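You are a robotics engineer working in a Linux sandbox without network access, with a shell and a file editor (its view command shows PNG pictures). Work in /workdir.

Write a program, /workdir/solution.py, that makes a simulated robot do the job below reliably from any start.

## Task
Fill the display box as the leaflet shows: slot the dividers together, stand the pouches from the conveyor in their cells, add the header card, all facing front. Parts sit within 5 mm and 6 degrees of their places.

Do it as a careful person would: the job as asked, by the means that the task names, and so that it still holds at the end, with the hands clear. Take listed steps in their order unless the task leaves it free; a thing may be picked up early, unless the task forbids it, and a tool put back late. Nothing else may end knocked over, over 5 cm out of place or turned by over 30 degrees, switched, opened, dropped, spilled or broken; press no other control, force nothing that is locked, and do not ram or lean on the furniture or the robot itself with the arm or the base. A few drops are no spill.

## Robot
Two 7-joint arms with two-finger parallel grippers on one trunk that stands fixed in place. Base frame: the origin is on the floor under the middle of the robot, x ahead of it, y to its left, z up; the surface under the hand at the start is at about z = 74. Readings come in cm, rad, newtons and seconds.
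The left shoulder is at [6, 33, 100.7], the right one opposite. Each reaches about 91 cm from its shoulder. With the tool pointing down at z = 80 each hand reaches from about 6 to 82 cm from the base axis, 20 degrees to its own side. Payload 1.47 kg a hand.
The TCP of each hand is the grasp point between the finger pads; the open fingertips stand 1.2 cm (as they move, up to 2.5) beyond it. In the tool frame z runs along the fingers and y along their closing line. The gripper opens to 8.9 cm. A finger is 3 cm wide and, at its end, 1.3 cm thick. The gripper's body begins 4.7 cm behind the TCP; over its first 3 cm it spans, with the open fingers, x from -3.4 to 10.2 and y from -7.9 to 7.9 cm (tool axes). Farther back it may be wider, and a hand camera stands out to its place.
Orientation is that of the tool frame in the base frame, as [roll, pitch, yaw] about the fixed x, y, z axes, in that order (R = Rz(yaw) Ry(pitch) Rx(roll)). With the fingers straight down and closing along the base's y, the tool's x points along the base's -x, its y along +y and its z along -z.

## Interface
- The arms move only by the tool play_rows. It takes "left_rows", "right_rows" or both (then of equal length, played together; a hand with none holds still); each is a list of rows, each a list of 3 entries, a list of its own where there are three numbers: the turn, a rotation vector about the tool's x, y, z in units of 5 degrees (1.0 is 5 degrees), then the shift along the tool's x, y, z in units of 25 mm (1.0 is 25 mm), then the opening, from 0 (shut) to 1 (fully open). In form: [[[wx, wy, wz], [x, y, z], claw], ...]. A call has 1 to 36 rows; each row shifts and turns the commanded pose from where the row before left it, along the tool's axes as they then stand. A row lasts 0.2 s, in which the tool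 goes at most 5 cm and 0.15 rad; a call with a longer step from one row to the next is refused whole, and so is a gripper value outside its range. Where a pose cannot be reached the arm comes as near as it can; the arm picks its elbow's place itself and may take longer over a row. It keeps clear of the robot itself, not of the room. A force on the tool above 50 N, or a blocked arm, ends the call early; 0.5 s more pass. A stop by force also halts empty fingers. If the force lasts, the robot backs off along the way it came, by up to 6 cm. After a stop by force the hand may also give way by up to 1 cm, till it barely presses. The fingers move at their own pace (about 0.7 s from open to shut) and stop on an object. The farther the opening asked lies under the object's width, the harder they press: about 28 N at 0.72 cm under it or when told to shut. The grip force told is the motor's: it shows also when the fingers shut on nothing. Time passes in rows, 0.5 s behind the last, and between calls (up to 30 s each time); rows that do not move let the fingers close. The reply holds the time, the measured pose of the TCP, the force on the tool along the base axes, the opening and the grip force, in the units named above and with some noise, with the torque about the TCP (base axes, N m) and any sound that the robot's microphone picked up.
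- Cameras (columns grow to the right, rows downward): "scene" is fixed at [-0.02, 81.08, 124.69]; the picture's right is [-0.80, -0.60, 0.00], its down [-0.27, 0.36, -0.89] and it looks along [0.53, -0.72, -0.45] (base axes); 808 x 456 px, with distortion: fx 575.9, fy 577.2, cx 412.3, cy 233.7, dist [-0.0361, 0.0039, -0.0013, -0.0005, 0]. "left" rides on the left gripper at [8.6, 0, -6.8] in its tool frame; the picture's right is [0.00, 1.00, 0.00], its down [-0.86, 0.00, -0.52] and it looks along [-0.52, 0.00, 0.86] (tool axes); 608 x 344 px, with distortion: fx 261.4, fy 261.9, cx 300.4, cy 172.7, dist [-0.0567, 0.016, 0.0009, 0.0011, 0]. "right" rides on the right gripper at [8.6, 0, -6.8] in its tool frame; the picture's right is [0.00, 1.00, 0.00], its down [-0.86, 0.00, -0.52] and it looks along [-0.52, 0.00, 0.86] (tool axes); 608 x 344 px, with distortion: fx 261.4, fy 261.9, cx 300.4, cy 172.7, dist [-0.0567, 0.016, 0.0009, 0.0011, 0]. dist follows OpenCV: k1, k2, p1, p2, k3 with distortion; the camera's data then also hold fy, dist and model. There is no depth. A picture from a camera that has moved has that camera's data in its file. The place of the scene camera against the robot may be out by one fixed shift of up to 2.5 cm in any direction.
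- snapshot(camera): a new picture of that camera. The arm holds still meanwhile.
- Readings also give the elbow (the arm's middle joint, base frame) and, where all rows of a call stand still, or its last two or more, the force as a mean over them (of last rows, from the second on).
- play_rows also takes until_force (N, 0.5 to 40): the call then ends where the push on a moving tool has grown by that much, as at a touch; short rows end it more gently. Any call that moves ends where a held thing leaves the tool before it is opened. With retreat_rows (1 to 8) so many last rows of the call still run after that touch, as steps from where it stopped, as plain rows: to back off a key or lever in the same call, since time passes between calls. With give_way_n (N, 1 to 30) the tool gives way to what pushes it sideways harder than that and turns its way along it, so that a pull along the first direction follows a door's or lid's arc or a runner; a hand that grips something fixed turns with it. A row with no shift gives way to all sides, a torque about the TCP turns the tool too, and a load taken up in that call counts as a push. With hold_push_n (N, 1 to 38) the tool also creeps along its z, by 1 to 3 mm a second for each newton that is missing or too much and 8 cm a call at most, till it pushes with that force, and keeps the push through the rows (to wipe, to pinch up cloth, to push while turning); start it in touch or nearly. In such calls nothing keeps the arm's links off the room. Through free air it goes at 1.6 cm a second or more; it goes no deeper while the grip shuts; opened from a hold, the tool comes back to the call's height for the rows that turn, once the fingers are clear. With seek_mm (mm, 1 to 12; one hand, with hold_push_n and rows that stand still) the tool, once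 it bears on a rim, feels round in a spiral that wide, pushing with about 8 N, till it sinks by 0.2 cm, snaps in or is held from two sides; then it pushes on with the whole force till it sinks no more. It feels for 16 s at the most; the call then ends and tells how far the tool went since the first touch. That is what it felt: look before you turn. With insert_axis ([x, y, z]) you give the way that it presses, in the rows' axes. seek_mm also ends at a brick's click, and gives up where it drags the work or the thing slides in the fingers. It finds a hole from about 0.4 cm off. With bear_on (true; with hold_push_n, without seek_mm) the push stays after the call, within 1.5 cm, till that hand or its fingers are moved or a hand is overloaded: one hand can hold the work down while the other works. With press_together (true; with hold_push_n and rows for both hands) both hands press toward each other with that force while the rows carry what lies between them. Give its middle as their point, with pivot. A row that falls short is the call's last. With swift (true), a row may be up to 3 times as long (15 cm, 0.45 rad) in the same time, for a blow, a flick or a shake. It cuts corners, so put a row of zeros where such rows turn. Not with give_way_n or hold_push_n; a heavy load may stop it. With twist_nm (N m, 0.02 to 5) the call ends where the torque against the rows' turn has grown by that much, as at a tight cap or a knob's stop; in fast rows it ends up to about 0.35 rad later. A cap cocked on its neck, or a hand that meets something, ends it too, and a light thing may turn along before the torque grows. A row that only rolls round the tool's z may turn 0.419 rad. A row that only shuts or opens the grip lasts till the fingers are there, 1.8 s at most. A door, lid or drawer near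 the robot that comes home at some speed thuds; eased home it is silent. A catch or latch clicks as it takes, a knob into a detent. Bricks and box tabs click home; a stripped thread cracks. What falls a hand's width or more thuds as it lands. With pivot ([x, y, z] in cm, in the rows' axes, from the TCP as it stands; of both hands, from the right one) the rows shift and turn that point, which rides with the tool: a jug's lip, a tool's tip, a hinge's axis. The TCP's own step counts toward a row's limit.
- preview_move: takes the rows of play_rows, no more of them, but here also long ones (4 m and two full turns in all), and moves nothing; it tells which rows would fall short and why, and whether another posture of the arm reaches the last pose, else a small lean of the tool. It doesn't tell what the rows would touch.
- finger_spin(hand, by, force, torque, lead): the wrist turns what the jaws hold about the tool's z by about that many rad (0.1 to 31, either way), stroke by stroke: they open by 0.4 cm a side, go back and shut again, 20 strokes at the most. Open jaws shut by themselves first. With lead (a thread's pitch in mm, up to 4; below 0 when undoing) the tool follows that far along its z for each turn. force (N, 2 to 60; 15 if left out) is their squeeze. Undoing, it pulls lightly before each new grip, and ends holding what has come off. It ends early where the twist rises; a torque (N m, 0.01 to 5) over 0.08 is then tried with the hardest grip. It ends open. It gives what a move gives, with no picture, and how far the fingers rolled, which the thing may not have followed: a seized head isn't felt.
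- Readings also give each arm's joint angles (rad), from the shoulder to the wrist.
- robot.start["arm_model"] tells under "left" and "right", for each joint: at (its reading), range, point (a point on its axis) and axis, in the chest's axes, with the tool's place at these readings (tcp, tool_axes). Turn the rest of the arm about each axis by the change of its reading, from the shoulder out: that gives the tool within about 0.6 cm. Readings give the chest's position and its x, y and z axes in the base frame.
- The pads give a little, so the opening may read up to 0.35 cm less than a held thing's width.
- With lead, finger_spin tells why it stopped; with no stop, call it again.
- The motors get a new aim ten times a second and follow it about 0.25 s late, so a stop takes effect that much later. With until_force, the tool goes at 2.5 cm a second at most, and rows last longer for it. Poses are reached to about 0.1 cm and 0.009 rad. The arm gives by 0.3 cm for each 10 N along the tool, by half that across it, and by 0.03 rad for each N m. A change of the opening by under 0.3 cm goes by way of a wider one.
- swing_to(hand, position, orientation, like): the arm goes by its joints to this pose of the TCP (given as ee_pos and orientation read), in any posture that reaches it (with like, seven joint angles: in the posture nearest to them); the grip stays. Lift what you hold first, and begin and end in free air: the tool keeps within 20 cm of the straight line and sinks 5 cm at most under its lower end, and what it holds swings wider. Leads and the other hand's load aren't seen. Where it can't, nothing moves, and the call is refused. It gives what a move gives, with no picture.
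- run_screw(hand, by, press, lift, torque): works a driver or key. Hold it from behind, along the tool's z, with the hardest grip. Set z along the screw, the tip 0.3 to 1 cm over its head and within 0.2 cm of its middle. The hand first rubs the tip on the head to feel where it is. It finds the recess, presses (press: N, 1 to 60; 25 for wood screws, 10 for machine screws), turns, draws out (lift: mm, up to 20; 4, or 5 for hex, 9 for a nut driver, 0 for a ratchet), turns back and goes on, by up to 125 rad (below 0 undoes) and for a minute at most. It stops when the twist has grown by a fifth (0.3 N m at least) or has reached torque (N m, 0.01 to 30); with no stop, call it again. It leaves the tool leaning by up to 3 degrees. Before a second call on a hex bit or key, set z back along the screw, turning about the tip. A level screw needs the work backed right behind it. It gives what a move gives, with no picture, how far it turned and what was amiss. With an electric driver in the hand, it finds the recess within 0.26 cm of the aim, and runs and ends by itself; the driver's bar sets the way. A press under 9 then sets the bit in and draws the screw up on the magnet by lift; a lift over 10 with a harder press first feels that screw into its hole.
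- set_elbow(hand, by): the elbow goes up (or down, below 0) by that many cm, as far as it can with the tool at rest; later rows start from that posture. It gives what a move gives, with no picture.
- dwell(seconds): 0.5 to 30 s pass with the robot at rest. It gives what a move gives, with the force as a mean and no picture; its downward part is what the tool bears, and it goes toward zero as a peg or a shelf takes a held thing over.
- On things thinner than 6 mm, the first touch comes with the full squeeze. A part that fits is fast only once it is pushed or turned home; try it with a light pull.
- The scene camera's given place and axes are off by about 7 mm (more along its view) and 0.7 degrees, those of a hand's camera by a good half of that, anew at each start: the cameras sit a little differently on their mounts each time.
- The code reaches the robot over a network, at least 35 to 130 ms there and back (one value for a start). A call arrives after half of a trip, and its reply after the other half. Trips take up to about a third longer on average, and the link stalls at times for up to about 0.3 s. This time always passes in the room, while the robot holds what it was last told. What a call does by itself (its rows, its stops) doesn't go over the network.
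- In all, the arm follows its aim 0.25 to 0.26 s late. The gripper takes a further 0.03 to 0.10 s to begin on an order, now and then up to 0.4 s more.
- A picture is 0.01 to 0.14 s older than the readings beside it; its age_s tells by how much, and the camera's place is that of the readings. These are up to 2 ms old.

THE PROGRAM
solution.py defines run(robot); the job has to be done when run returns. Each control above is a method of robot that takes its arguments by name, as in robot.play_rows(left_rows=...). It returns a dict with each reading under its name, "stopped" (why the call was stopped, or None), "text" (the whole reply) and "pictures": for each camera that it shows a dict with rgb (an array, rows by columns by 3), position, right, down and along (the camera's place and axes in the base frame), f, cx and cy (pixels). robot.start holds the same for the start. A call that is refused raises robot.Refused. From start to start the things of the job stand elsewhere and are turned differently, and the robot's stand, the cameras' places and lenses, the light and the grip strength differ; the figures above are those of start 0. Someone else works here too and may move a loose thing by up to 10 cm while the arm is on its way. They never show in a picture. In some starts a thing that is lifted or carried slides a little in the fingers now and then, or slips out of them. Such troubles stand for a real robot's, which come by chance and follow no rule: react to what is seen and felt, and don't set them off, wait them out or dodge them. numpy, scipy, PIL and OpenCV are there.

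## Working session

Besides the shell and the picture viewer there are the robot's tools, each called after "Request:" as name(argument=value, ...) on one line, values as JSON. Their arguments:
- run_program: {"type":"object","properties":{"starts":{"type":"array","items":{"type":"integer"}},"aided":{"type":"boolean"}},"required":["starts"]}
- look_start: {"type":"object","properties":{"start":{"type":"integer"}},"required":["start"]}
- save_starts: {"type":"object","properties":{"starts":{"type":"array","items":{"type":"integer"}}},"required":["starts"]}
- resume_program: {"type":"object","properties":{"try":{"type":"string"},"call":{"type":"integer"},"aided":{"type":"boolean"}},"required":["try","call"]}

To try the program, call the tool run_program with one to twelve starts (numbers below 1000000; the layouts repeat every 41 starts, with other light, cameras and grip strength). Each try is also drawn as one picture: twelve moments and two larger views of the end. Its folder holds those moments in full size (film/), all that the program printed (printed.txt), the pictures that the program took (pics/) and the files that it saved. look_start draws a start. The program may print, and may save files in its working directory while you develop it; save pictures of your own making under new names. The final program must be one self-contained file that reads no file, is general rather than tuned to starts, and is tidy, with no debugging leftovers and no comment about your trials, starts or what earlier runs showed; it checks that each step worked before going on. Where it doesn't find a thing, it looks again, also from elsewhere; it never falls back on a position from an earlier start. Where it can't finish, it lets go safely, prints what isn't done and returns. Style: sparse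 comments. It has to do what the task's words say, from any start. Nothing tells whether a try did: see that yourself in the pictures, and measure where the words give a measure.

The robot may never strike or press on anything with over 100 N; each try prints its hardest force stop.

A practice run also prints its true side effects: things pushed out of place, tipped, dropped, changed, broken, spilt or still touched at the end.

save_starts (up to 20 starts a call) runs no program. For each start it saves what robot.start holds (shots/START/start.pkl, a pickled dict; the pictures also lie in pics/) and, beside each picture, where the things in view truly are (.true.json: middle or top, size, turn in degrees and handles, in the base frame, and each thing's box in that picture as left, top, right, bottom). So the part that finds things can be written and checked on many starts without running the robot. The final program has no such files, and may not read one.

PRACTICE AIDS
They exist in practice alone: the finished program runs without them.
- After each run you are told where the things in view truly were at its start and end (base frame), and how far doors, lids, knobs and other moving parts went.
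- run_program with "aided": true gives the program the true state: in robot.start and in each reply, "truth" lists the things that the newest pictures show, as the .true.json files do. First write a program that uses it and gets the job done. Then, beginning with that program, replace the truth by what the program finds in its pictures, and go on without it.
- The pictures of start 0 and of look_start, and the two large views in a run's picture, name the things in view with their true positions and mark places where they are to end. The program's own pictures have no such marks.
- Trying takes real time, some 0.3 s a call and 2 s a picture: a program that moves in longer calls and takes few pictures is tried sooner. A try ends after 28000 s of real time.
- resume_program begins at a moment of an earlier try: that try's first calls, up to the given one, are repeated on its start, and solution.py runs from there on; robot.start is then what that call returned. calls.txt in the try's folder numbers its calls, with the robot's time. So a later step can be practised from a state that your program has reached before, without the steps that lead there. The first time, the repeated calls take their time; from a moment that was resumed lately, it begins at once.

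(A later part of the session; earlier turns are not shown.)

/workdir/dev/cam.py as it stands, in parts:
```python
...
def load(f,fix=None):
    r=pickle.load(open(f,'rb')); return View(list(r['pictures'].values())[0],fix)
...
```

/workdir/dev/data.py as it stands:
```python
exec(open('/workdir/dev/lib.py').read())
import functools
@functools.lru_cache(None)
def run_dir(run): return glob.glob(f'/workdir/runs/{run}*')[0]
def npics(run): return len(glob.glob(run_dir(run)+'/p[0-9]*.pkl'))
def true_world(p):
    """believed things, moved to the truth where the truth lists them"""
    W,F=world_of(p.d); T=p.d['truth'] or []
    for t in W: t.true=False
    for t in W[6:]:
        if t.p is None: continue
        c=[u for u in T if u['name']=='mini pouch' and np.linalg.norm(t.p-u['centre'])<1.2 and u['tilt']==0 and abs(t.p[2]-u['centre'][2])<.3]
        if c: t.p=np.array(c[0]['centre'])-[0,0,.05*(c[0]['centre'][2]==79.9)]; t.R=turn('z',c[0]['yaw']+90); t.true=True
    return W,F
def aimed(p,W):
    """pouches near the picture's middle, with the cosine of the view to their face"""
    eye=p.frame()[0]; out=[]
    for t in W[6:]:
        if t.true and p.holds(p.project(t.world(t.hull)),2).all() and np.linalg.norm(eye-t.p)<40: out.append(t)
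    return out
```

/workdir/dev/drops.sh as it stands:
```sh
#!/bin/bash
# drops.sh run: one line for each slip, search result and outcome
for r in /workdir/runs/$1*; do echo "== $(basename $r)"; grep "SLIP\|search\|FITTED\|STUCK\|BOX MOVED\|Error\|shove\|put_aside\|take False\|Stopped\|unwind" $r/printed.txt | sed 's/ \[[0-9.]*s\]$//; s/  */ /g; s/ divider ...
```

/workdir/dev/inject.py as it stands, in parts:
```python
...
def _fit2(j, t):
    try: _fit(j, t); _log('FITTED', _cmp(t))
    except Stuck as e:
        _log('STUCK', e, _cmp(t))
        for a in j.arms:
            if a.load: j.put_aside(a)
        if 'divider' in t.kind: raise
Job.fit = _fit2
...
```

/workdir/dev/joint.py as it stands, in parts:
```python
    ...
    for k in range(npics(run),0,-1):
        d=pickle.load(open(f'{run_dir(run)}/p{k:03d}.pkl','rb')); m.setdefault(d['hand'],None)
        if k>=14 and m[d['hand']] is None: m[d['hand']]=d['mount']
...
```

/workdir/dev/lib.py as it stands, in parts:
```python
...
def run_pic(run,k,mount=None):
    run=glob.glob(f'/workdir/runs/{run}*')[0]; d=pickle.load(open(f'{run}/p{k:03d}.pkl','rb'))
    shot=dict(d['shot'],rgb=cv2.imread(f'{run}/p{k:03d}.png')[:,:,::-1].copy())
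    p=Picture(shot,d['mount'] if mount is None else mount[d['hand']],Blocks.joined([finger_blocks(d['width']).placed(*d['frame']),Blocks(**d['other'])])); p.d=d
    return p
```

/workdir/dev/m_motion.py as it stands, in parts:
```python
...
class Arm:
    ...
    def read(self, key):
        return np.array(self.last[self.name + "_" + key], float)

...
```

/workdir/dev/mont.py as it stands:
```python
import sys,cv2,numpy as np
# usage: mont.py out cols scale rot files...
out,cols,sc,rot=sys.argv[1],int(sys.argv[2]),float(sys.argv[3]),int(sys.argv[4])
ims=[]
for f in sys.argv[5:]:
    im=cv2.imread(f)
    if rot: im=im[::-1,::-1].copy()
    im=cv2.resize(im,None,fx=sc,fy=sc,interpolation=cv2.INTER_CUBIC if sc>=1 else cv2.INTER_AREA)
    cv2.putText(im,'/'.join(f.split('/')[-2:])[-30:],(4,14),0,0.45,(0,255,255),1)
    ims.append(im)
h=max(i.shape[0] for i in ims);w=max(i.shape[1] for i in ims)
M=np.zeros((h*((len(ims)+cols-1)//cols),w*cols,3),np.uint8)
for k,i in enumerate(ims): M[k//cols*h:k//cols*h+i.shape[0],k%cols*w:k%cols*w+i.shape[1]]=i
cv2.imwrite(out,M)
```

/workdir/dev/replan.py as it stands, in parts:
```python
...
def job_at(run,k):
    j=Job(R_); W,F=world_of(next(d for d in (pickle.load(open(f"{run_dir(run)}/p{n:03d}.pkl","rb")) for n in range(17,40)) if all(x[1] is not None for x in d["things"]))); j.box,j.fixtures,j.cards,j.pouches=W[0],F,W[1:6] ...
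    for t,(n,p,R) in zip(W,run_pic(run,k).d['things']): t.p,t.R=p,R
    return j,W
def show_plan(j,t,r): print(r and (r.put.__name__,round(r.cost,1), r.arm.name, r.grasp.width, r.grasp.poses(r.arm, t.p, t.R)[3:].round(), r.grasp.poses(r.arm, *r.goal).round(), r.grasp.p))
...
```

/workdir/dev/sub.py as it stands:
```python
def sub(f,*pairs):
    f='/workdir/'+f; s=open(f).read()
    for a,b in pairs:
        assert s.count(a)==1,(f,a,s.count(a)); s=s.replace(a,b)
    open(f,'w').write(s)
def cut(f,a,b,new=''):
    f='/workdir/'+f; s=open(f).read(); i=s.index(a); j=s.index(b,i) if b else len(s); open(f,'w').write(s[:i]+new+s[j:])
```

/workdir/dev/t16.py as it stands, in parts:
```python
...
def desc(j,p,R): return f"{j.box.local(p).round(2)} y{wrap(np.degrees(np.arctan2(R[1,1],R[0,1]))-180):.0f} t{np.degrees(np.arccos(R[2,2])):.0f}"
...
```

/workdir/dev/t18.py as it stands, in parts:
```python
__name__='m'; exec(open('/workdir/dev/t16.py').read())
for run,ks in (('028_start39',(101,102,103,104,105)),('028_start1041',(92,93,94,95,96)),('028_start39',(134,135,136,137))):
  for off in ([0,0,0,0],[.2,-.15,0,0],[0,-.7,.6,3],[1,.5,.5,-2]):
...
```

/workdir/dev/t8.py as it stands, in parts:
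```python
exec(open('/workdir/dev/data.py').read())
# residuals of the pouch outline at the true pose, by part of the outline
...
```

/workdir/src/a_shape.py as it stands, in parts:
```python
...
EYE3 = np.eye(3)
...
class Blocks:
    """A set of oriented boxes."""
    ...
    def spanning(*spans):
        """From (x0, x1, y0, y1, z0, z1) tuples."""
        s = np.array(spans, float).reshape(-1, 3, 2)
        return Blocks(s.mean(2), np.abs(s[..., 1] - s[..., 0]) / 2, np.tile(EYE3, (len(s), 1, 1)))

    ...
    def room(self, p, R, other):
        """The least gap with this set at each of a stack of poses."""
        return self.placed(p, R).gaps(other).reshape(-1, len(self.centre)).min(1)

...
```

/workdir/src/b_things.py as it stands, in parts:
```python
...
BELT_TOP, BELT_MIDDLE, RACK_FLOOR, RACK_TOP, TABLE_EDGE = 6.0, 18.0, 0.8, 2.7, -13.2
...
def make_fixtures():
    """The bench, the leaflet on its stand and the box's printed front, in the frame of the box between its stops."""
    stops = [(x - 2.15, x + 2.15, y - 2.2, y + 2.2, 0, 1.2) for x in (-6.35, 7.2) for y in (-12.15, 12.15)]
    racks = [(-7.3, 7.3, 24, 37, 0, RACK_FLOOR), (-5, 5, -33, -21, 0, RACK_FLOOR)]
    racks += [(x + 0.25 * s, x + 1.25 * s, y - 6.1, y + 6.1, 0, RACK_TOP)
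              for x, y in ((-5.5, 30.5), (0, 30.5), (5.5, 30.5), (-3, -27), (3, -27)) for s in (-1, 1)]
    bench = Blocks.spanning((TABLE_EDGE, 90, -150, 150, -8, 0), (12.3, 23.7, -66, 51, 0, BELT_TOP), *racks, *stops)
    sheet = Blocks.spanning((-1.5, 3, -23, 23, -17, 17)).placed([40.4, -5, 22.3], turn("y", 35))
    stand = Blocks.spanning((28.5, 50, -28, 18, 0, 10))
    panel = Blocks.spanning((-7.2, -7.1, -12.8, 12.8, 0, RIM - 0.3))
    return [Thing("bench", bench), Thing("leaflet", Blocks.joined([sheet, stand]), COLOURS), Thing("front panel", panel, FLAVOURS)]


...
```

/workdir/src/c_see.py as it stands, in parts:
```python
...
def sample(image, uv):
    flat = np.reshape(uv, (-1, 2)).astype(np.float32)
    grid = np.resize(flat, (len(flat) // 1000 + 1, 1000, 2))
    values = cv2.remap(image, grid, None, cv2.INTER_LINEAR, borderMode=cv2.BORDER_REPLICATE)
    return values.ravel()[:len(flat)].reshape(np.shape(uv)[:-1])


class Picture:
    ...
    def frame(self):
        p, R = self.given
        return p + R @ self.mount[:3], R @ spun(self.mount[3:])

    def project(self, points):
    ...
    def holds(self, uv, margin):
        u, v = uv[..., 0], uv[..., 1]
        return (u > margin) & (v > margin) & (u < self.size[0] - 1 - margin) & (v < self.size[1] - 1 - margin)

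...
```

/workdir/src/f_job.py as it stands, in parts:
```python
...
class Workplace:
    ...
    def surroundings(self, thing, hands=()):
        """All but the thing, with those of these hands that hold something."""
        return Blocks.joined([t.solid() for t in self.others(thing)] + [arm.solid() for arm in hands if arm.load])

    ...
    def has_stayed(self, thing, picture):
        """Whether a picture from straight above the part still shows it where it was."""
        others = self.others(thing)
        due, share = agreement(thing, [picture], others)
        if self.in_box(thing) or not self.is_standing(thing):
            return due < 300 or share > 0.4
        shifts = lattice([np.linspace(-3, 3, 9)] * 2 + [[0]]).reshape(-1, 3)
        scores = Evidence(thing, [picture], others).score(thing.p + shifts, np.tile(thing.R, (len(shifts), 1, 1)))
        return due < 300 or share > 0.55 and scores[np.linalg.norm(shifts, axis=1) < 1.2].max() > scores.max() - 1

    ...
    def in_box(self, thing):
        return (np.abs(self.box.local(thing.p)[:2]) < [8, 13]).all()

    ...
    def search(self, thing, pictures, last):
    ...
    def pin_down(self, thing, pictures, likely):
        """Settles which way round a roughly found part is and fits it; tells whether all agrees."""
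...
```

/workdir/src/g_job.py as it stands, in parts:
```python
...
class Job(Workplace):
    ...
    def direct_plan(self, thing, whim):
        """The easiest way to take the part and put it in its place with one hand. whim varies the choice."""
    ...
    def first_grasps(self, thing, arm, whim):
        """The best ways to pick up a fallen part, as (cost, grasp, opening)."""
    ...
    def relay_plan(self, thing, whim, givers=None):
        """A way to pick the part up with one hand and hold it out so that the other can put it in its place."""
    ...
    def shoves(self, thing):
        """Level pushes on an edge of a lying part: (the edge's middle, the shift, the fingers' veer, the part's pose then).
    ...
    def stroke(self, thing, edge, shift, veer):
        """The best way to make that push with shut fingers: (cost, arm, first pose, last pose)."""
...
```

```bash
cd /workdir; sed -i 's/| uniq -f1/| grep -v "FITTED \\(long\\|short\\)" | sed "s,FITTED \\([a-z]*\\) .*,ok \\1,; s, pouch,," | uniq -f1/' dev/drops.sh; dev/drops.sh 031 | awk '/^==/{print ""; print; next} /SLIP|STUCK/{printf "\n%s", $0; next} {printf "; %s", $0}' | cut -c1-330
```

```text
== 031_start10
; p33 BOX MOVED [-0.1 0.1 0.3 0.2 0.5]; p33 put_aside [-2.83 -26.96 14.72]; p34 BOX MOVED [-0.1 -0.1 -0.3 -0.2 -0.5]; p39  lies ['[-2.8 -29.4 3.6] y-90 T0']
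p50 SLIP red [-6.14 -4.85 2.06]; p52  lies ['[11.8 12.4 6.2] y-92 T22']
p76 STUCK a red is not in sight red pouch at [12. 13.6 13.6] y-90 t0 ERR [0.27 1.14 7.38] dy2 T22; p82 ok teal; p88  lies ['[11.7 12.5 6.2] y-92 T22']
p112 STUCK a red is not in sight yellow pouch at [19.7 36.7 11.5] y-2 t0 ERR [0.09 -0.04 -0. ] dy1 T0; p120  lies ['[11.7 12.5 6.2] y-92 T22']
p144 STUCK a red is not in sight teal pouch at [18.2 -1. 11.5] y-83 t0 ERR [0.01 -0.12 0. ] dy0 T0; p152 ok red; p156  lies ['[11.7 12.5 6.2] y-92 T22', '[18.4 -10.9 11.5] y-99 T0']; p168 ok yellow
p171 SLIP teal [-16.95 4.92 2.57]; p173  lies ['[11.6 12.5 6.2] y-92 T22', '[5.9 -16.9 5.5] y17 T0']; p179 ok teal; p185 ok yellow
p188 SLIP red [-18.84 27.65 1.95]; p190  lies ['[11.6 12.4 6.2] y-92 T22', '[-10.8 -25.9 1.2] y-107 T99']; p199 ok red; p208  lies ['[11.6 12.4 6.2] y-92 T22']
p232 STUCK a red is not in sight red pouch at [11.6 12.4 6.5] y-90 t19 ERR [-0.01 -0.01 0.29] dy2 T22; p238 ok yellow; p244 ok teal; p253  lies ['[11.7 12.4 6.2] y-92 T22']
p277 STUCK a red is not in sight red pouch at [11.6 12.4 6.5] y-90 t19 ERR [-0.03 -0.01 0.29] dy2 T22
p282 SLIP header card [2.35 -6.39 9.04]; p284  lies ['[14.4 28.5 6.9] y-90 T56']; p293 ok header; p302  lies ['[11.7 12.4 6.2] y-91 T22']; p323 unwind left [-0.62 -0.33 -0.02 1.99 -0.01 1.49 -0.12]
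p326 STUCK a red is not in sight red pouch at [11.6 12.4 6.5] y-90 t19 ERR [-0.04 -0.01 0.29] dy1 T22
== 031_start11
; p38 ok red
p41 SLIP teal [-6.25 -12.89 4.11]; p43  lies ['[9.9 27.2 2.4] y-2 T89']; p65 unwind left [-0.63 -0.33 -0.02 1.99 0. 1.48 -0.12]
p67 STUCK a teal is not in sight teal pouch at [10.9 16.9 15.6] y-89 t0 ERR [-4.35 9.28 4.11] dy50 T0; p73  lies ['[9.9 27.2 2.4] y-2 T89']; p99 ok yellow; p105  lies ['[9.9 27.2 2.4] y-2 T89']
p129 STUCK a teal is not in sight teal pouch at [17.6 -1. 11.5] y-92 t0 ERR [0.08 0.08 0. ] dy-1 T0
p132 SLIP red [-15.01 -2.48 2.03]; p134  lies ['[9.9 27.2 2.4] y-2 T89', '[0.1 9.2 7.8] y-102 T54']; p140 ok red; p146 ok yellow; p152 ok teal; p158 ok yellow; p164 ok red; p173  lies ['[9.9 27.2 2.4] y-2 T89']
p197 STUCK a teal is not in sight teal pouch at [10.2 25.5 4.5] y177 t90 ERR [0.31 -1.72 2.11] dy179 T89; p203 ok teal; p212  lies ['[9.8 27.2 2.4] y-2 T89']; p236 shove False teal at [9.7 25.9 4.1] y172 t92 ERR [-0.18 -1.29 1.66] dy174 T89; p238  lies ['[9.8 27.2 2.4] y-2 T89']; p256 unwind right [-0.63 -0.32 -0.02 1.98 -0.01 1
p262 STUCK a teal is not in sight teal pouch at [9.7 25.9 4.1] y172 t92 ERR [-0.18 -1.29 1.66] dy174 T89; p268 ok header; p268 unwind left [-0.67 -0.34 0.02 2. 0.01 1.48 -0.13]
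== 031_start12
; p115  lies ['[3.6 7.9 6.1] y-90 T11', '[4. 5.6 11.6] y-89 T38', '[-4.4 -6.2 8.1] y-90 T42']; p125 ok yellow
p128 SLIP red [-8.57 12.01 1.94]; p130  lies ['[3.6 7.9 6.1] y-89 T11', '[4. 5.6 11.6] y-89 T37', '[-1.8 -37.7 1.8] y62 T94']; p131 unwind right [-0.64 -0.33 -0.01 1.99 -0.01 1.48 -0.12]; p132 shove True red at [-7.9 -49.2 1.9] y63 t93 ERR [-0.21 0.3 0.7 ] dy-6 T99; p141 ok red; p154  lies ['[3.7 7.8 6.1] y-89 T11', '[4.1 5.5 11
p166 STUCK a teal can't be reached teal pouch at [3.8 7.8 6. ] y-90 t13 ERR [0.15 -0.01 -0.06] dy-1 T11; p172 ok yellow; p176  lies ['[3.4 7.9 6.1] y-89 T14', '[3.9 6.7 11.7] y-73 T33']; p184 shove False teal at [3.8 6.8 11.8] y-73 t33 ERR [-0.01 0.02 0.05] dy-0 T33; p186  lies ['[3.4 7.9 6.1] y-89 T14', '[3.9 6.7 11.7] y-73 T33
p194 STUCK a teal can't be reached teal pouch at [3.8 6.7 11.7] y-73 t33 ERR [-0.07 -0.01 0.03] dy0 T33; p201 shove False teal at [3.5 7.9 6.1] y-89 t17 ERR [0.16 -0.03 -0.01] dy0 T14; p203  lies ['[3.4 7.9 6.1] y-89 T14', '[3.9 6.7 11.7] y-73 T33']; p213 shove False teal at [3.5 7.9 6.1] y-89 t16 ERR [0.16 0. -0. ] dy0 T14; p21
p217 STUCK a teal can't be reached teal pouch at [3.5 7.9 6.1] y-88 t15 ERR [0.14 -0.04 -0.03] dy1 T14; p219  lies ['[3.4 7.9 6.1] y-89 T14', '[3.9 6.7 11.7] y-73 T33']; p225 shove False teal at [3.8 6.7 11.7] y-72 t34 ERR [-0.07 0. 0.02] dy1 T33; p227  lies ['[3.4 7.9 6.1] y-89 T14', '[3.9 6.7 11.7] y-73 T33']; p241 unwind righ
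p253 STUCK a teal can't be reached teal pouch at [3.9 6.8 11.8] y-73 t33 ERR [0.01 0.03 0.1 ] dy-0 T33
p256 SLIP header card [4.04 -10.01 7.86]; p258  lies ['[6.4 23.6 6.9] y-79 T41']
p282 STUCK a header card is not in sight header card at [10.2 20.3 17.7] y-90 t0 ERR [3.8 -3.32 10.75] dy-11 T
== 031_start13
; p96 ok yellow; p99 take False right [177. 30. -0.] red at [18.8 11.1 11.5] y177 t0 ERR [0.02 0.11 -0. ] dy0 T0 w3.52 ; p102 take False right [177. 30. 0.] red at [18.7 11. 11.5] y177 t0 ERR [-0.01 0.07 -0. ] dy-0 T0 w3.45 ; p105 take False right [178. 30. -0.] red at [18.8 11. 11.5] y178 t0 ERR [0.01 0.05 -0. ] dy1 T0 w3.48 ; 
p117 SLIP teal [-22.41 8.69 2.04]; p117 unwind right [-0.65 -0.34 -0.01 2.01 0. 1.48 -0.13]; p119  lies ['[4.5 -17.9 1.2] y-102 T99']; p121 shove True teal at [6.4 -18.2 1.1] y-102 t97 ERR [0.03 -0.13 -0.07] dy-2 T99; p123 shove False teal at [6.5 -18. 1.1] y-99 t97 ERR [0.15 0.12 -0.1 ] dy1 T99; p125  lies ['[6.4 -18.1 1.2] y-1
p131 STUCK a teal can't be reached teal pouch at [6.5 -18.1 1.2] y-100 t98 ERR [0.11 0.03 0.01] dy0 T99; p137 ok yellow
p140 SLIP red [-21.51 35.24 1.92]; p142  lies ['[6. -18.4 1.2] y-113 T99', '[-10.9 -25.8 1.2] y-22 T99']; p151 ok red; p164  lies ['[6. -18.4 1.2] y-113 T99']; p166 shove False teal at [6.1 -18.4 1.1] y-113 t97 ERR [0.11 0.03 -0.11] dy-0 T99; p168  lies ['[6. -18.4 1.2] y-113 T99']; p170 shove False teal at [6.1 -18.4 1.1] y-113
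p176 STUCK a teal can't be reached teal pouch at [6.1 -18.4 0.9] y-113 t96 ERR [0.07 -0.01 -0.26] dy0 T9; p183 ok teal; p185  lies ['[6. -18.4 1.2] y-113 T99']; p187 shove False teal at [6.1 -18.4 1.2] y-113 t98 ERR [0.04 0.01 -0.04] dy-0 T99; p189  lies ['[6. -18.4 1.2] y-113 T99']; p191 shove False teal at [6.2 -18.5 1.3] y-11
p195 STUCK a teal can't be reached teal pouch at [6.1 -18.4 1.3] y-113 t97 ERR [0.07 0.04 0.07] dy-0 T99
p198 SLIP header card [3.94 -27.32 7.35]; p200  lies ['[8.7 4.3 7. ] y-90 T40']; p215 take False right [270. -5. -40.] header card at [6.2 4.2 9.8] y-90 t40 ERR [-2.48 -0.03 2.83] dy0 T40 w1.; p219  lies ['[8.7 4.3 7. ] y-90 T40']
p243 STUCK a header card is not in sight header card at [6.2 4.2 9.8] y-90 t40 ERR [-2.48 -0.03 2.83] dy0 T40
== 031_start14
; p38 ok red; p44 ok teal; p50 ok yellow
p53 SLIP teal [-10.48 4.64 8.15]; p55  lies ['[10.5 11.5 3.7] y-15 T73']
p79 STUCK a teal is not in sight teal pouch at [7.5 5. 19.6] y-90 t0 ERR [-10.24 -4.16 8.15] dy-3 T0; p85  lies ['[10.5 11.5 3.7] y-15 T73']
p109 STUCK a teal is not in sight red pouch at [17.8 9.2 11.5] y-87 t0 ERR [0.05 0.03 -0. ] dy0 T0; p115  lies ['[10.5 11.5 3.7] y-15 T73']
p139 STUCK a teal is not in sight yellow pouch at [18.1 -11.5 11.5] y-105 t0 ERR [-0.04 0.05 -0. ] dy-0 
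p142 SLIP teal [-18.92 9.64 2.19]; p144  lies ['[10.5 11.5 3.7] y-15 T73', '[-0.5 -25.3 3.6] y-8 T88']; p153 ok teal
p158 SLIP yellow [-22.52 28.45 1.64]; p160  lies ['[10.5 11.6 3.7] y-15 T73', '[-2.7 -2.6 11.4] y171 T0']; p166  lies ['[10.5 11.6 3.7] y-15 T73']
p190 STUCK a teal is not in sight yellow pouch at [-2.7 -2.6 11.3] y171 t0 ERR [-0.03 0.07 -0.05] dy0 T0; p198  lies ['[10.5 11.6 3.7] y-15 T73']
p222 STUCK a teal is not in sight red pouch at [17.5 -45.5 11.5] y-90 t0 ERR [-0.04 0.11 0. ] dy-0 T0; p229 ok teal; p233  lies ['[10.5 11.6 3.7] y-15 T73']
p257 STUCK a teal is not in sight teal pouch at [4.4 8.8 11.1] y95 t34 ERR [-0.34 0.8 5.22] dy-175 T0; p263  lies ['[10.5 11.6 3.7] y-15 T73']
p287 STUCK a teal is not in sight red pouch at [17.8 9.2 11.5] y-87 t0 ERR [-0.02 0.03 -0. ] dy-0 T0
p290 SLIP yellow [-14.9 -16.36 1.41]; p292  lies ['[10.5 11.6 3.7] y-15 T73', '[0.8 -41.5 1.2] y-163 T99']; p301 ok yellow; p307  lies ['[10.5 11.6 3.7] y-15 T74']
p331 STUCK a teal is not in sight yellow pouch at [-3.3 -3.2 11.4] y162 t1 ERR [-0.15 0.03 -0.02] dy0 T0; p339  lies ['[10.5 11.6 3.7] y-15 T74']; p357 unwind right [-0.65 -0.33 0. 1.98 0. 1.49 -0.12]; p358 unwind right [-0.64 -0.33 -0.01 1.99 -0.01 1.48 -0.13]; p359  lies ['[10.5 11.6 3.7] y-15 T74']
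p363 STUCK a teal is not in sight red pouch at [17.5 -45.6 11.5] y-90 t0 ERR [-0.05 0.07 0. ] dy-0 T0; p372  lies ['[4.8 8. 5.9] y-90 T0', '[10.5 11.6 3.7] y-15 T74']
p396 STUCK a teal is not in sight teal pouch at [4.9 8.1 5.8] y-92 t0 ERR [0.09 0.13 -0.05] dy-2 T0; p400  lies ['[10.5 11.6 3.7] y-15 T74'];  try: _fit(j, t); _log('FITTED', _cmp(t));  if s.n > _S.get('limit', 1500): raise RuntimeError('call limit'); RuntimeError: call limit
== 031_start9

p41 SLIP red [-12.58 -28.92 1.39]; p44 take False left [279. -15. -6.] red at [4.6 -8.5 6.8] y104 t135 ERR [-0.07 0.77 -0.98] dy175 T51 w5.; p50 ok red; p56 ok teal
p59 SLIP yellow [-8.31 -38.83 4.41]; p61  lies ['[10.6 4.1 5.5] y-90 T0']; p67 ok yellow; p73 ok teal; p79 ok red; p85 ok yellow
p90 SLIP teal [-22.75 19.43 2.18]; p92  lies ['[-4.8 -9.6 7.2] y-147 T56']; p98 ok teal
p101 SLIP yellow [-21.5 25.01 1.86]; p103  lies ['[-4.5 -6.2 8. ] y-91 T45']; p109 ok yellow; p115 ok red
p123 SLIP header card [3.96 -3.98 3.91]; p125  lies ['[14.3 29.3 6.9] y-90 T58']; p134 ok header
```

```bash
cd /workdir; sed -i "s/        if 'divider' in t.kind: raise/        raise/" dev/inject.py; f(){ grep -v '^ *$' runs/$1/printed.txt | awk -v a=$2 -v b=$3 '{p=substr($3,2)+0} p>=a && p<=b' | grep -v " elbow \|fit_box" | sed 's/doubt.*\] \[/[/; s/ \[[0-9.]*s\]$//; s/  */ /g; s/ pouch at//; s/^ *[0-9.]* c[0-9]* //; s/\[ /[/g; s/ TRUE.*//' | cut -c1-150; }; f 031_start10 50 60; f 031_start11 41 50; f 031_start14 53 62; f 031_start13 99 99; python3 dev/mont.py dev/v.png 3 0.75 0 runs/031_start10/p05{2,3,4}.png runs/031_start11/p04{3,4,5}.png runs/031_start14/p05{5,6,7}.png
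```

```text
p50 take True left [96. 15. 0.] red [18.2 18.5 11.5] y-84 t0 ERR [-0.02 -0.09 0. ] dy0 T0 w0.22 
p50 DROP on purpose
p50 has_lost SLIP red pouch after 5.7 s, moved [-6.14 -4.85 2.06]
p50 carry False red [12. 13.6 13.6] y-90 t0 ERR [0.27 1.14 7.38] dy2 T22 w0.01
p52 search 140 [11.6 12.4 5.8] t29 | 114 [11.4 12.4 5.1] t155
p54 pin_down False red [11.9 12.3 6.2] y-92 t22 ERR [0.11 -0.09 -0.02] dy0 T22
p56 pin_down False red [11.8 12.3 6.2] y-92 t23 ERR [0.07 -0.09 -0.02] dy0 T22
p60 search 640 [11.6 12.4 5.9] t25 | 514 [11.2 12.3 5. ] t148
p41 take True left [93. 0. -0.] teal [17.1 29.7 11.5] y-87 t0 ERR [0.1 0.03 -0. ] dy0 T0 w0.26 
p41 DROP on purpose
p41 has_lost SLIP teal pouch after 4.6 s, moved [-6.25 -12.89 4.11]
p41 carry False teal [10.9 16.9 15.6] y-89 t0 ERR [-4.35 9.28 4.11] dy50 T0 w0.02
p43 search 59 [10.1 25.7 5.7] t114 | 52 [10.4 26.8 5.1] t67
p45 pin_down False teal [10.1 27.3 2.7] y0 t91 ERR [0.15 0.12 0.3 ] dy2 T89
p47 pin_down False teal [10. 27.3 2.5] y-1 t88 ERR [0.07 0.05 0.1 ] dy1 T89
p53 take True left [270. -25. -0.] teal [17.9 0.3 11.5] y-90 t0 ERR [-0.06 0.01 -0. ] dy1 T1 w0.27 
p53 DROP on purpose
p53 HEARD ['heard: thud']
p53 has_lost SLIP teal pouch after 5.8 s, moved [-10.48 4.64 8.15]
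p53 carry False teal [7.5 5. 19.6] y-90 t0 ERR [-10.24 -4.16 8.15] dy-3 T0 w0.0
p55 search 140 [10.4 11.2 4.3] t71 | 122 [10.4 9.8 4. ] t93
p57 pin_down False teal [10.4 11.7 3.8] y-15 t75 ERR [-0.12 0.14 0.12] dy0 T73
p59 pin_down False teal [10.4 11.7 3.8] y-15 t74 ERR [-0.1 0.13 0.09] dy-0 T73
p99 has_stayed NO red [18.8 11.1 11.5] y177 t0 ERR [0.02 0.11 -0. ] dy0 T0 [516.98 0.46]
p99 take False right [177. 30. -0.] red [18.8 11.1 11.5] y177 t0 ERR [0.02 0.11 -0. ] dy0 T0 w3.52 
```

View /workdir/dev/v.png

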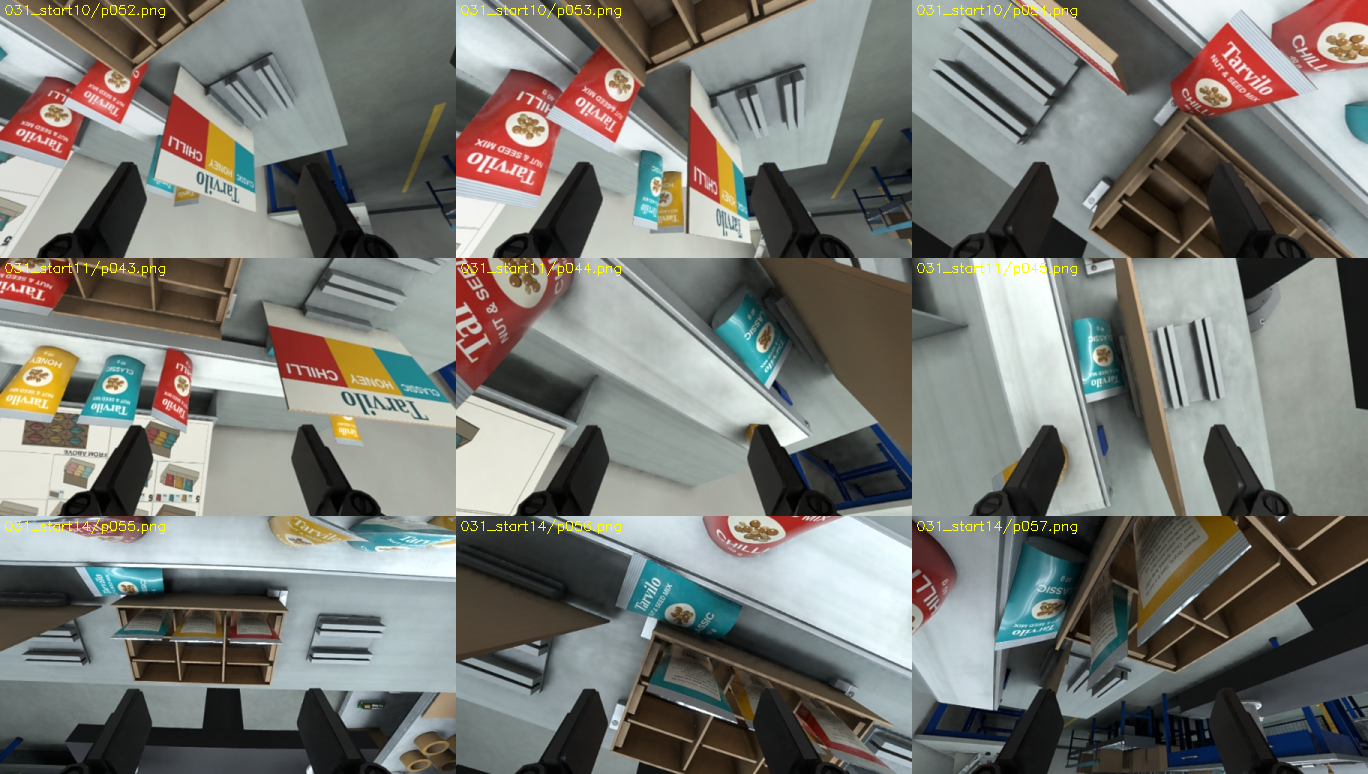

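```bash
cd /workdir; cat > dev/tomo.py <<'P'
exec(open('/workdir/dev/data.py').read())
xs,zs,ys=np.arange(8,28,.05),np.arange(-1,9,.05),np.linspace(-30,30,41)
X,Z=np.meshgrid(xs,zs); acc=np.zeros((12,)+X.shape); cnt=np.zeros((12,)+X.shape)+1e-3
for run in ('031_start9','028_start39','028_start1041','031_start13'):
  for k in range(20,min(npics(run),200),1):
    d=pickle.load(open(f'{run_dir(run)}/p{k:03d}.pkl','rb')); bp,bR=d['things'][0][1:]
    if run=='028_start39' and k>108: break
    P=run_pic(run,k); eye=(P.frame()[0]-bp)@bR
    g=np.log(P.image.sum(2)+30); a=np.arctan2(Z-eye[2],X-eye[0]); a=(a-np.pi/2)%(2*np.pi)
    t=np.linspace(a.min(),a.max(),1500); r=np.hypot(15-eye[0],4-eye[2])
    pts=np.stack([eye[0]+r*np.cos(t+np.pi/2)+0*ys[:,None],ys[:,None]+0*t,eye[2]+r*np.sin(t+np.pi/2)+0*ys[:,None]],-1)
    q=pts@bR.T+bp; uv=P.project(q); ok=P.holds(uv,3)&((q-P.frame()[0])@P.frame()[1][:,2]>3)
    v=sample(g.astype(np.float32),uv); dv=np.gradient(v,axis=1)/(t[1]-t[0])/r
    dv[~ok]=np.nan; n=ok.sum(0)
    import warnings; warnings.simplefilter('ignore')
    m=np.where(n>8,np.nan_to_num(np.nanmedian(dv,0)),0); m=np.minimum(np.abs(m),1.5)
    b=int(np.clip((np.degrees(np.arctan2(eye[2]-4,eye[0]-15))-30)/12,0,11))
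    acc[b]+=np.interp(a,t,m); cnt[b]+=np.interp(a,t,(n>8)*1.)
w=(cnt>2); im=((acc/cnt)*w).sum(0)/np.maximum(w.sum(0),1); print(cnt.max((1,2)).round())
im=cv2.resize(np.clip(im/np.percentile(im,99.9)*255,0,255).astype(np.uint8)[::-1],None,fx=3,fy=3); im=cv2.cvtColor(im,cv2.COLOR_GRAY2BGR)
for x in range(8,28): cv2.putText(im,str(x),(int((x-8)*60),595),0,.45,(0,255,255)); im[::6,int((x-8)*60)]=(0,200,0)
for z in range(0,9): cv2.putText(im,str(z),(2,int((9-z)*60)),0,.45,(0,255,255)); im[int((9-z)*60),::6]=(0,200,0)
cv2.imwrite('dev/v.png',im)
P
python3 dev/tomo.py
```

```text
[ 0.  4. 16. 29. 55. 28. 65. 64. 59. 77. 33.  0.]
```

View /workdir/dev/v.png

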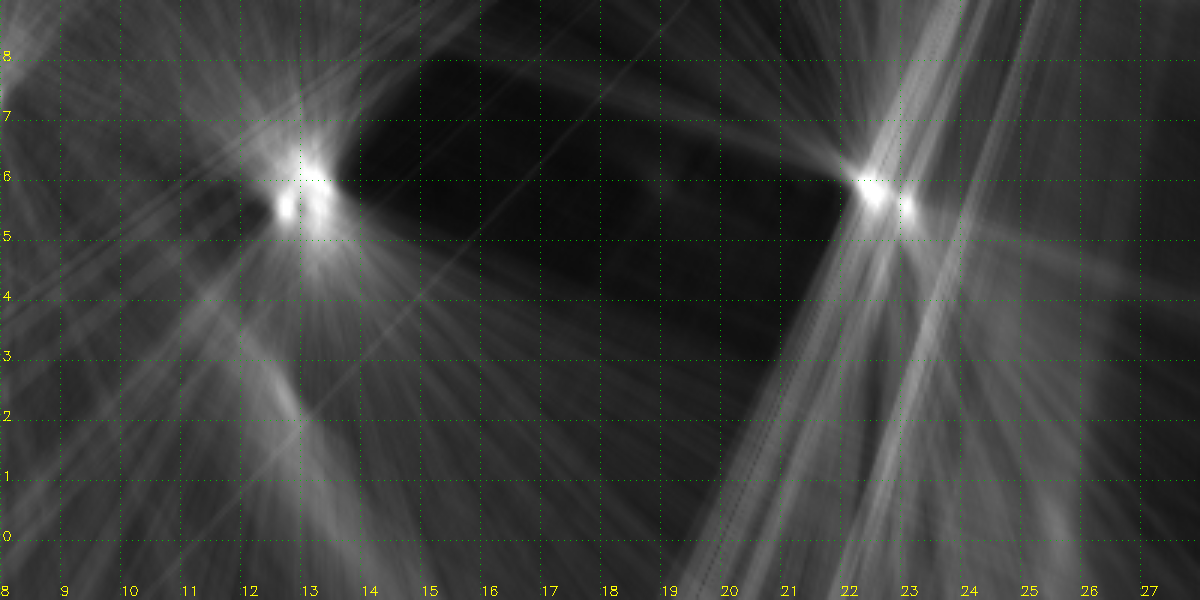

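```bash
cd /workdir; cat > dev/feet.py <<'P'
exec(open('/workdir/dev/data.py').read())
rows=[]
for run in ('031_start9','028_start39','031_start13'):
  for name,(A,B) in dict(table=(np.arange(-70,60,.1),np.arange(6,15,.1)),front=(np.arange(-70,60,.1),np.arange(6.5,-.5,-.1))).items():
    Y,V=np.meshgrid(A,B); pts=np.stack([V,Y,0*Y+.2],-1) if name=='table' else np.stack([0*Y+12.7,Y,V],-1); S=[]
    for k in range(11,min(npics(run),108),2):
        P=run_pic(run,k); bp,bR=P.d['things'][0][1:]; eye=(P.frame()[0]-bp)@bR
        if eye[0]>9: continue
        q=pts@bR.T+bp; uv=P.project(q); ok=P.holds(uv,3)&((q-P.frame()[0])@P.frame()[1][:,2]>3)&(np.abs(Y-eye[1])<28)&(uv[...,1]<200)
        im=np.stack([sample(np.ascontiguousarray(P.image[...,c]),uv) for c in (2,1,0)],-1); im[~ok]=np.nan; S.append(im.astype(np.float32))
    import warnings; warnings.simplefilter('ignore'); im=np.nan_to_num(np.nanmedian(S,0)).clip(0,255).astype(np.uint8)
    for y in range(-70,60,10): cv2.putText(im,str(y),((y+70)*10,10),0,.4,(0,255,255)); im[::3,(y+70)*10]=(0,255,0)
    rows.append(im)
cv2.imwrite('dev/v.png',np.vstack(rows))
P
python3 dev/feet.py
```

```text
(no output)
```

View /workdir/dev/v.png

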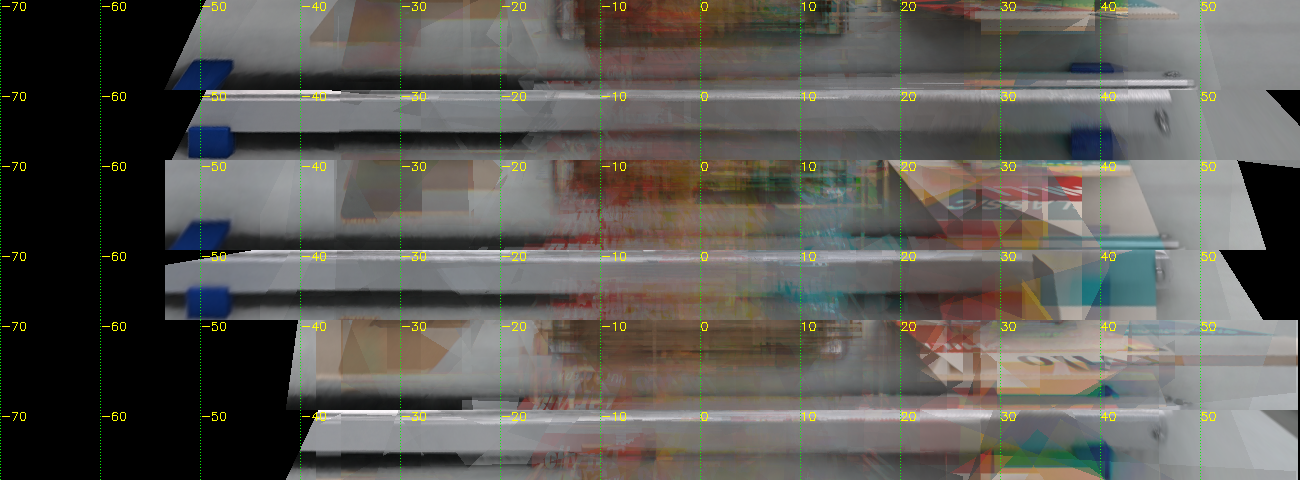

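```bash
cd /workdir; python3 - <<'P'
exec(open('/workdir/dev/sub.py').read())
sub('src/b_things.py',('''    bench = Blocks.spanning((TABLE_EDGE, 90, -150, 150, -8, 0), (12.3, 23.7, -66, 51, 0, BELT_TOP), *racks, *stops)
''','''    conveyor = [(12.75, 23.2, -66, 48, 2.4, 5.6), (13.4, 22.5, -66, 48, 2.4, BELT_TOP)]
    conveyor += [(12.1, 23.8, y - 2.2, y + 2.2, 0, 2.7) for y in (-49, 39)]
    bench = Blocks.spanning((TABLE_EDGE, 90, -150, 150, -8, 0), *conveyor, *racks, *stops)
'''))
sub('src/f_job.py',("share > 0.55 and scores[","share > 0.3 and scores["))
P
cat > dev/t20.py <<'P'
# t20.py run pic: finds the lost part in pictures pic-1..pic+2, stores the state, and plans
import sys; A=sys.argv[1:]
__name__='m'; exec(open('/workdir/dev/t16.py').read())
def state(run,k):
    j,W=job_at(run,k); idx=[i for i,t in enumerate(W) if t.p is None][0]; t=W[idx]; f=f'/tmp/st_{run}_{k}.pkl'
    P=[run_pic(run,k+d) for d in (1,2,-1,0)]
    for o in W[1:]:
        if o is not t and j.in_box(o): o.done=True
    if not os.path.exists(f):
        d=run_pic(run,k+1).d['things'][idx]; _,t.p,t.R=j.search(t,P,d[1:])[0]; ok=j.pin_down(t,P,EYE3); pickle.dump((t.p,t.R,ok),open(f,'wb'))
    t.p,t.R,ok=pickle.load(open(f,'rb')); j.grips=1
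    for a in j.arms: a.aim=a.rest.copy()
    return j,t,ok
if A:
  for run,k in zip(A[::2],map(int,A[1::2])):
    j,t,ok=state(run,k); print(run,t.name,desc(j,t.p,t.R),ok,'normal',t.R[:,0],'room %.2f'%t.blocks.room(t.p,t.R,j.surroundings(t))[0])
    r=j.direct_plan(t,0) or j.relay_plan(t,0); show_plan(j,t,r); print('  grasps',[len(j.first_grasps(t,a,0)) for a in j.arms])
    if not r:
        here=t.p,t.R; S=list(j.shoves(t))
        for edge,shift,veer,there in S:
            c=j.stroke(t,edge,shift,veer)[0]; t.p,t.R=there; n=sum(len(j.first_grasps(t,a,0)) for a in j.arms); t.p,t.R=here
            print('   shove',shift.round(1),veer,'%.1f'%c,n)
P
python3 dev/t20.py 031_start10 52 031_start11 43 031_start14 55 031_start13 119 031_start13 200 031_start12 258
```

```text
031_start10 red pouch [11.88 12.35  6.18] y-92 t22 True normal [ 0.93 -0.03 -0.37] room -0.49
('offer', np.float64(16.0), 'left', 0.3, array([268., -16.,  -3.]), array([ 44.,  22.,  97., 294., -22., -18.]), array([-0.72,  3.35,  6.31]))
  grasps [4, 2]
031_start11 teal pouch [ 9.96 27.32  2.47] y-2 t88 False normal [ 0.7   0.02 -0.72] room -0.80
None
  grasps [0, 0]
031_start14 teal pouch [10.39 11.66  3.82] y-15 t75 False normal [ 0.68  0.18 -0.71] room -0.98
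None
  grasps [0, 0]
031_start13 teal pouch [  4.47 -17.8    1.13] y-102 t97 True normal [-0.13  0.01 -0.99] room -0.59
None
  grasps [0, 0]
   shove [ 7.8 -1.7  0. ] 0 1.7 0
   shove [ 5.9 -1.3  0. ] 0 1.7 0
   shove [ 3.9 -0.8  0. ] 0 1.7 0
   shove [ 2.  -0.4  0. ] 0 1.7 0
   shove [-3.9  0.8 -0. ] 0 inf 0
   shove [-2.   0.4 -0. ] 0 inf 0
031_start13 header card [16.34  4.81  0.79] y97 t117 False normal [ 0.45 -0.02  0.89] room -4.33
('offer', np.float64(12.4), 'left', 0.3, array([268., -35., -63.]), array([ 54., -31., 103.,  85.,  57.,  12.]), array([  0.  , -12.12,  -8.47]))
  grasps [13, 13]
031_start12 header card [ 6.38 23.57  6.83] y101 t139 True normal [0.75 0.14 0.65] room -0.15
('offer', np.float64(10.2), 'left', 0.3, array([281., -45., -41.]), array([ 44.,  27.,  97.,  63.,  46., -22.]), array([ 0.  , -7.01, -8.47]))
  grasps [64, 64]
```

```bash
cd /workdir; cat > dev/part.sh <<'P'
#!/bin/bash
# part.sh run first last: the log between two picture numbers
grep -v '^ *$' /workdir/runs/$1/printed.txt | awk -v a=$2 -v b=$3 '{p=substr($3,2)+0} p>=a && p<=b' | grep -v " elbow \|fit_box\|DROP on\| climb ${X:+\|$X}" | sed 's/doubt.*//; s/ \[[0-9.]*s\]$//; s/  */ /g; s/ pouch at//; s/ divider at//; s/^ *[0-9.]* c[0-9]* //; s/\[ /[/g; s/ | .* TRUE/ TRUE/' | cut -c1-${W:-150}
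P
chmod +x dev/part.sh; grep -n "SLIP\|STUCK" runs/031_start12/printed.txt | head -8 | cut -c1-120; X=" locate \| carry True" dev/part.sh 031_start12 40 100 | head -50
```

```text
143: 528.2 c284 p53 has_lost SLIP yellow pouch after 6.2 s, moved [ -1.47 -13.88   2.71] [0.0s]
166: 711.9 c346 p67 has_lost SLIP teal pouch after 6.8 s, moved [-11.72   8.16   8.18] [0.0s]
195: 851.6 c392 p89 STUCK a teal pouch can't be reached teal pouch at [ 4.1  5.5 11.8] y-88 t38 ERR [ 0.07 -0.04  0.09] 
221:1045.1 c479 p113 has_lost SLIP yellow pouch after 8.4 s, moved [-22.11  23.     1.92] [0.0s]
240:1185.5 c539 p128 has_lost SLIP red pouch after 4.8 s, moved [-8.57 12.01  1.94] [0.0s]
288:1527.3 c646 p166 STUCK a teal pouch can't be reached teal pouch at [3.8 7.8 6. ] y-90 t13 ERR [ 0.15 -0.01 -0.06] dy
324:1767.0 c713 p194 STUCK a teal pouch can't be reached teal pouch at [ 3.8  6.7 11.7] y-73 t33 ERR [-0.07 -0.01  0.03]
345:1949.1 c760 p217 STUCK a teal pouch can't be reached teal pouch at [3.5 7.9 6.1] y-88 t15 ERR [ 0.14 -0.04 -0.03] dy
p41 take True left [277. -0. 0.] red [18.1 17.9 11.5] y-83 t0 ERR [0.06 -0.01 -0. ] dy0 T0 w0.24 
p42 lower 0.04 F[-0.7 -0.4 0.6] red [4.7 -8. 5.9] y-90 t0 ERR [0.07 -0.02 -0.01] dy0 T0 w0.24
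p44 FITTED red [4.6 -7.9 5.8] y-89 t0 ERR [-0.09 -0.01 -0.05] dy1 T0
p47 take True left [90. -0. 0.] teal [18. 28.3 11.5] y-90 t0 ERR [0.05 -0.01 -0. ] dy-0 T0 w0.23 
p48 lower 0.05 F[-0.5 0.3 0.5] teal [4.7 7.9 5.9] y-89 t0 ERR [0.03 0.01 -0. ] dy1 T0 w0.23
p50 FITTED teal [4.7 7.9 5.9] y-90 t0 ERR [0.02 -0.01 -0.05] dy0 T0
p53 take True left [98. -0. -0.] yellow [16.8 36.9 11.5] y99 t0 ERR [0.01 0.01 -0. ] dy1 T0 w0.24 
p53 has_lost SLIP yellow pouch after 6.2 s, moved [-1.47 -13.88 2.71]
p53 carry False yellow [15.2 23. 14.2] y-168 t0 ERR [-0.89 -11.94 7. ] dy14 T99 w0.01
p55 search 80 [16. 35.2 7.5] t103 TRUE ['[16.2 34.9 7.2] y178 T99']
p57 pin_down True yellow [16.1 35.1 7.2] y177 t99 ERR [-0.04 0.16 0.04] dy-1 T99
p57 relay_plan ((8.0), 'left', 4.7, 0, ([19., 27., 21.]))
p57 unwind left [-0.64 -0.33 -0.02 2. -0. 1.48 -0.13]
p58 take True left [87. 8. -1.] yellow [16.1 35.1 7.2] y177 t99 ERR [-0.04 0.16 0.04] dy-1 T99 w4.4 
p60 check_hold yellow [18.6 26.8 20.5] y-1 t55 ERR [-0.06 -0.15 0.11] dy-1 T55
p61 play right FAIL None want [59.85 26.7 98.21 195.33 19.82 52.17] off [-0.03 -0.01 0.01 2.64 1.94 -0.49] spare 5.2 roll -11/3 bend 24/35
p61 take True right [198. 22. 52.] yellow [18.6 26.8 20.5] y-1 t55 ERR [0.04 -0.05 0.21] dy0 T55 w0.68 
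p61 play right FAIL None want [59.82 26.69 99.72 197.97 21.76 51.68] off [0.07 -0.04 0.04 -2.6 -1.93 0.41] spare 5.0 roll -14/-1 bend 25/36
p62 lower 0.21 F[-1. 0. 1.1] yellow [4.7 0.1 6.1] y-90 t0 ERR [0.02 -0.15 0.16] dy-0 T0 w0.27
p62 unwind right [-0.65 -0.32 0. 1.99 -0. 1.48 -0.13]
p64 FITTED yellow [4.7 0.3 5.9] y-91 t0 ERR [0.03 0.02 -0.05] dy-1 T0
p64 unwind right [-0.67 -0.34 0.02 2. 0.01 1.48 -0.13]
p67 take True right [93. -0. 0.] teal [17.5 -2.9 11.5] y-87 t0 ERR [0.08 -0.08 -0. ] dy-0 T0 w0.21 
p67 has_lost SLIP teal pouch after 6.8 s, moved [-11.72 8.16 8.18]
p67 carry False teal [5.7 5.4 19.6] y-90 t0 ERR [1.67 -0.21 7.95] dy-1 T38 w0.0
p69 search 16 [3.9 5.6 12.2] t38 TRUE ['[3.7 7.9 6.1] y-90 T11', '[4.1 5.6 11.7] y-89 T38']
p71 pin_down True teal [4.1 5.6 11.8] y-89 t38 ERR [0.02 -0. 0.08] dy0 T38
p73 confirm NO teal [4.3 8. 5.9] y-87 t0 ERR [0.66 0.12 -0.25] dy3 T11 [2949.35 0.58]
p73 pin_down True teal [3.7 7.8 6.1] y-90 t13 ERR [0.07 -0.04 0.03] dy0 T11
p73 relay_plan None
p75 pin_down True teal [4. 5.5 11.7] y-88 t38 ERR [-0.08 -0.07 -0.02] dy1 T38
p75 relay_plan None
p77 pin_down True teal [4.1 5.5 11.8] y-88 t37 ERR [0.01 -0.04 0.09] dy1 T38
p77 relay_plan None
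p77 shove False teal [4.1 5.5 11.8] y-88 t37 ERR [0.01 -0.04 0.09] dy1 T38
p79 search 49 [4.1 5.4 11.6] t39 TRUE ['[3.7 7.9 6.1] y-90 T11', '[4.1 5.6 11.7] y-89 T38']
p81 pin_down True teal [4. 5.5 11.7] y-88 t38 ERR [-0.02 -0.06 -0.02] dy1 T38
p81 relay_plan None
p81 shove False teal [4. 5.5 11.7] y-88 t38 ERR [-0.02 -0.06 -0.02] dy1 T38
p83 search 35 [4. 5.4 12.1] t39 TRUE ['[3.7 7.9 6.1] y-90 T11', '[4.1 5.6 11.7] y-89 T38']
p85 pin_down True teal [4.1 5.5 11.7] y-89 t37 ERR [0.03 -0.05 0.04] dy0 T38
p89 pin_down True teal [4.1 5.5 11.8] y-88 t38 ERR [0.07 -0.04 0.09] dy1 T38
p89 relay_plan None
p89 shove False teal [4.1 5.5 11.8] y-88 t38 ERR [0.07 -0.04 0.09] dy1 T38
p89 STUCK a teal pouch can't be reached teal [4.1 5.5 11.8] y-88 t38 ERR [0.07 -0.04 0.09] dy1 T38
p92 take True left [179. -0. 0.] red [18.8 5. 11.5] y179 t0 ERR [-0.05 -0.01 0. ] dy0 T0 w0.24 
p93 lower 0.04 F[-1. -0.2 0.9] red [-0.1 -7.9 5.9] y-90 t0 ERR [-0.01 0.01 -0.01] dy0 T0 w0.24
p95 FITTED red [-0. -7.9 5.9] y-89 t0 ERR [0.01 0.02 -0.05] dy1 T0
p98 has_stayed NO yellow [17.7 -12.5 11.5] y-93 t0 ERR [-0.05 0.04 -0. ] dy-0 T0 [1061.31 0.91]
p98 take False right [87. -5. 0.] yellow [17.7 -12.5 11.5] y-93 t0 ERR [-0.05 0.04 -0. ] dy-0 T0 w3.49 
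```

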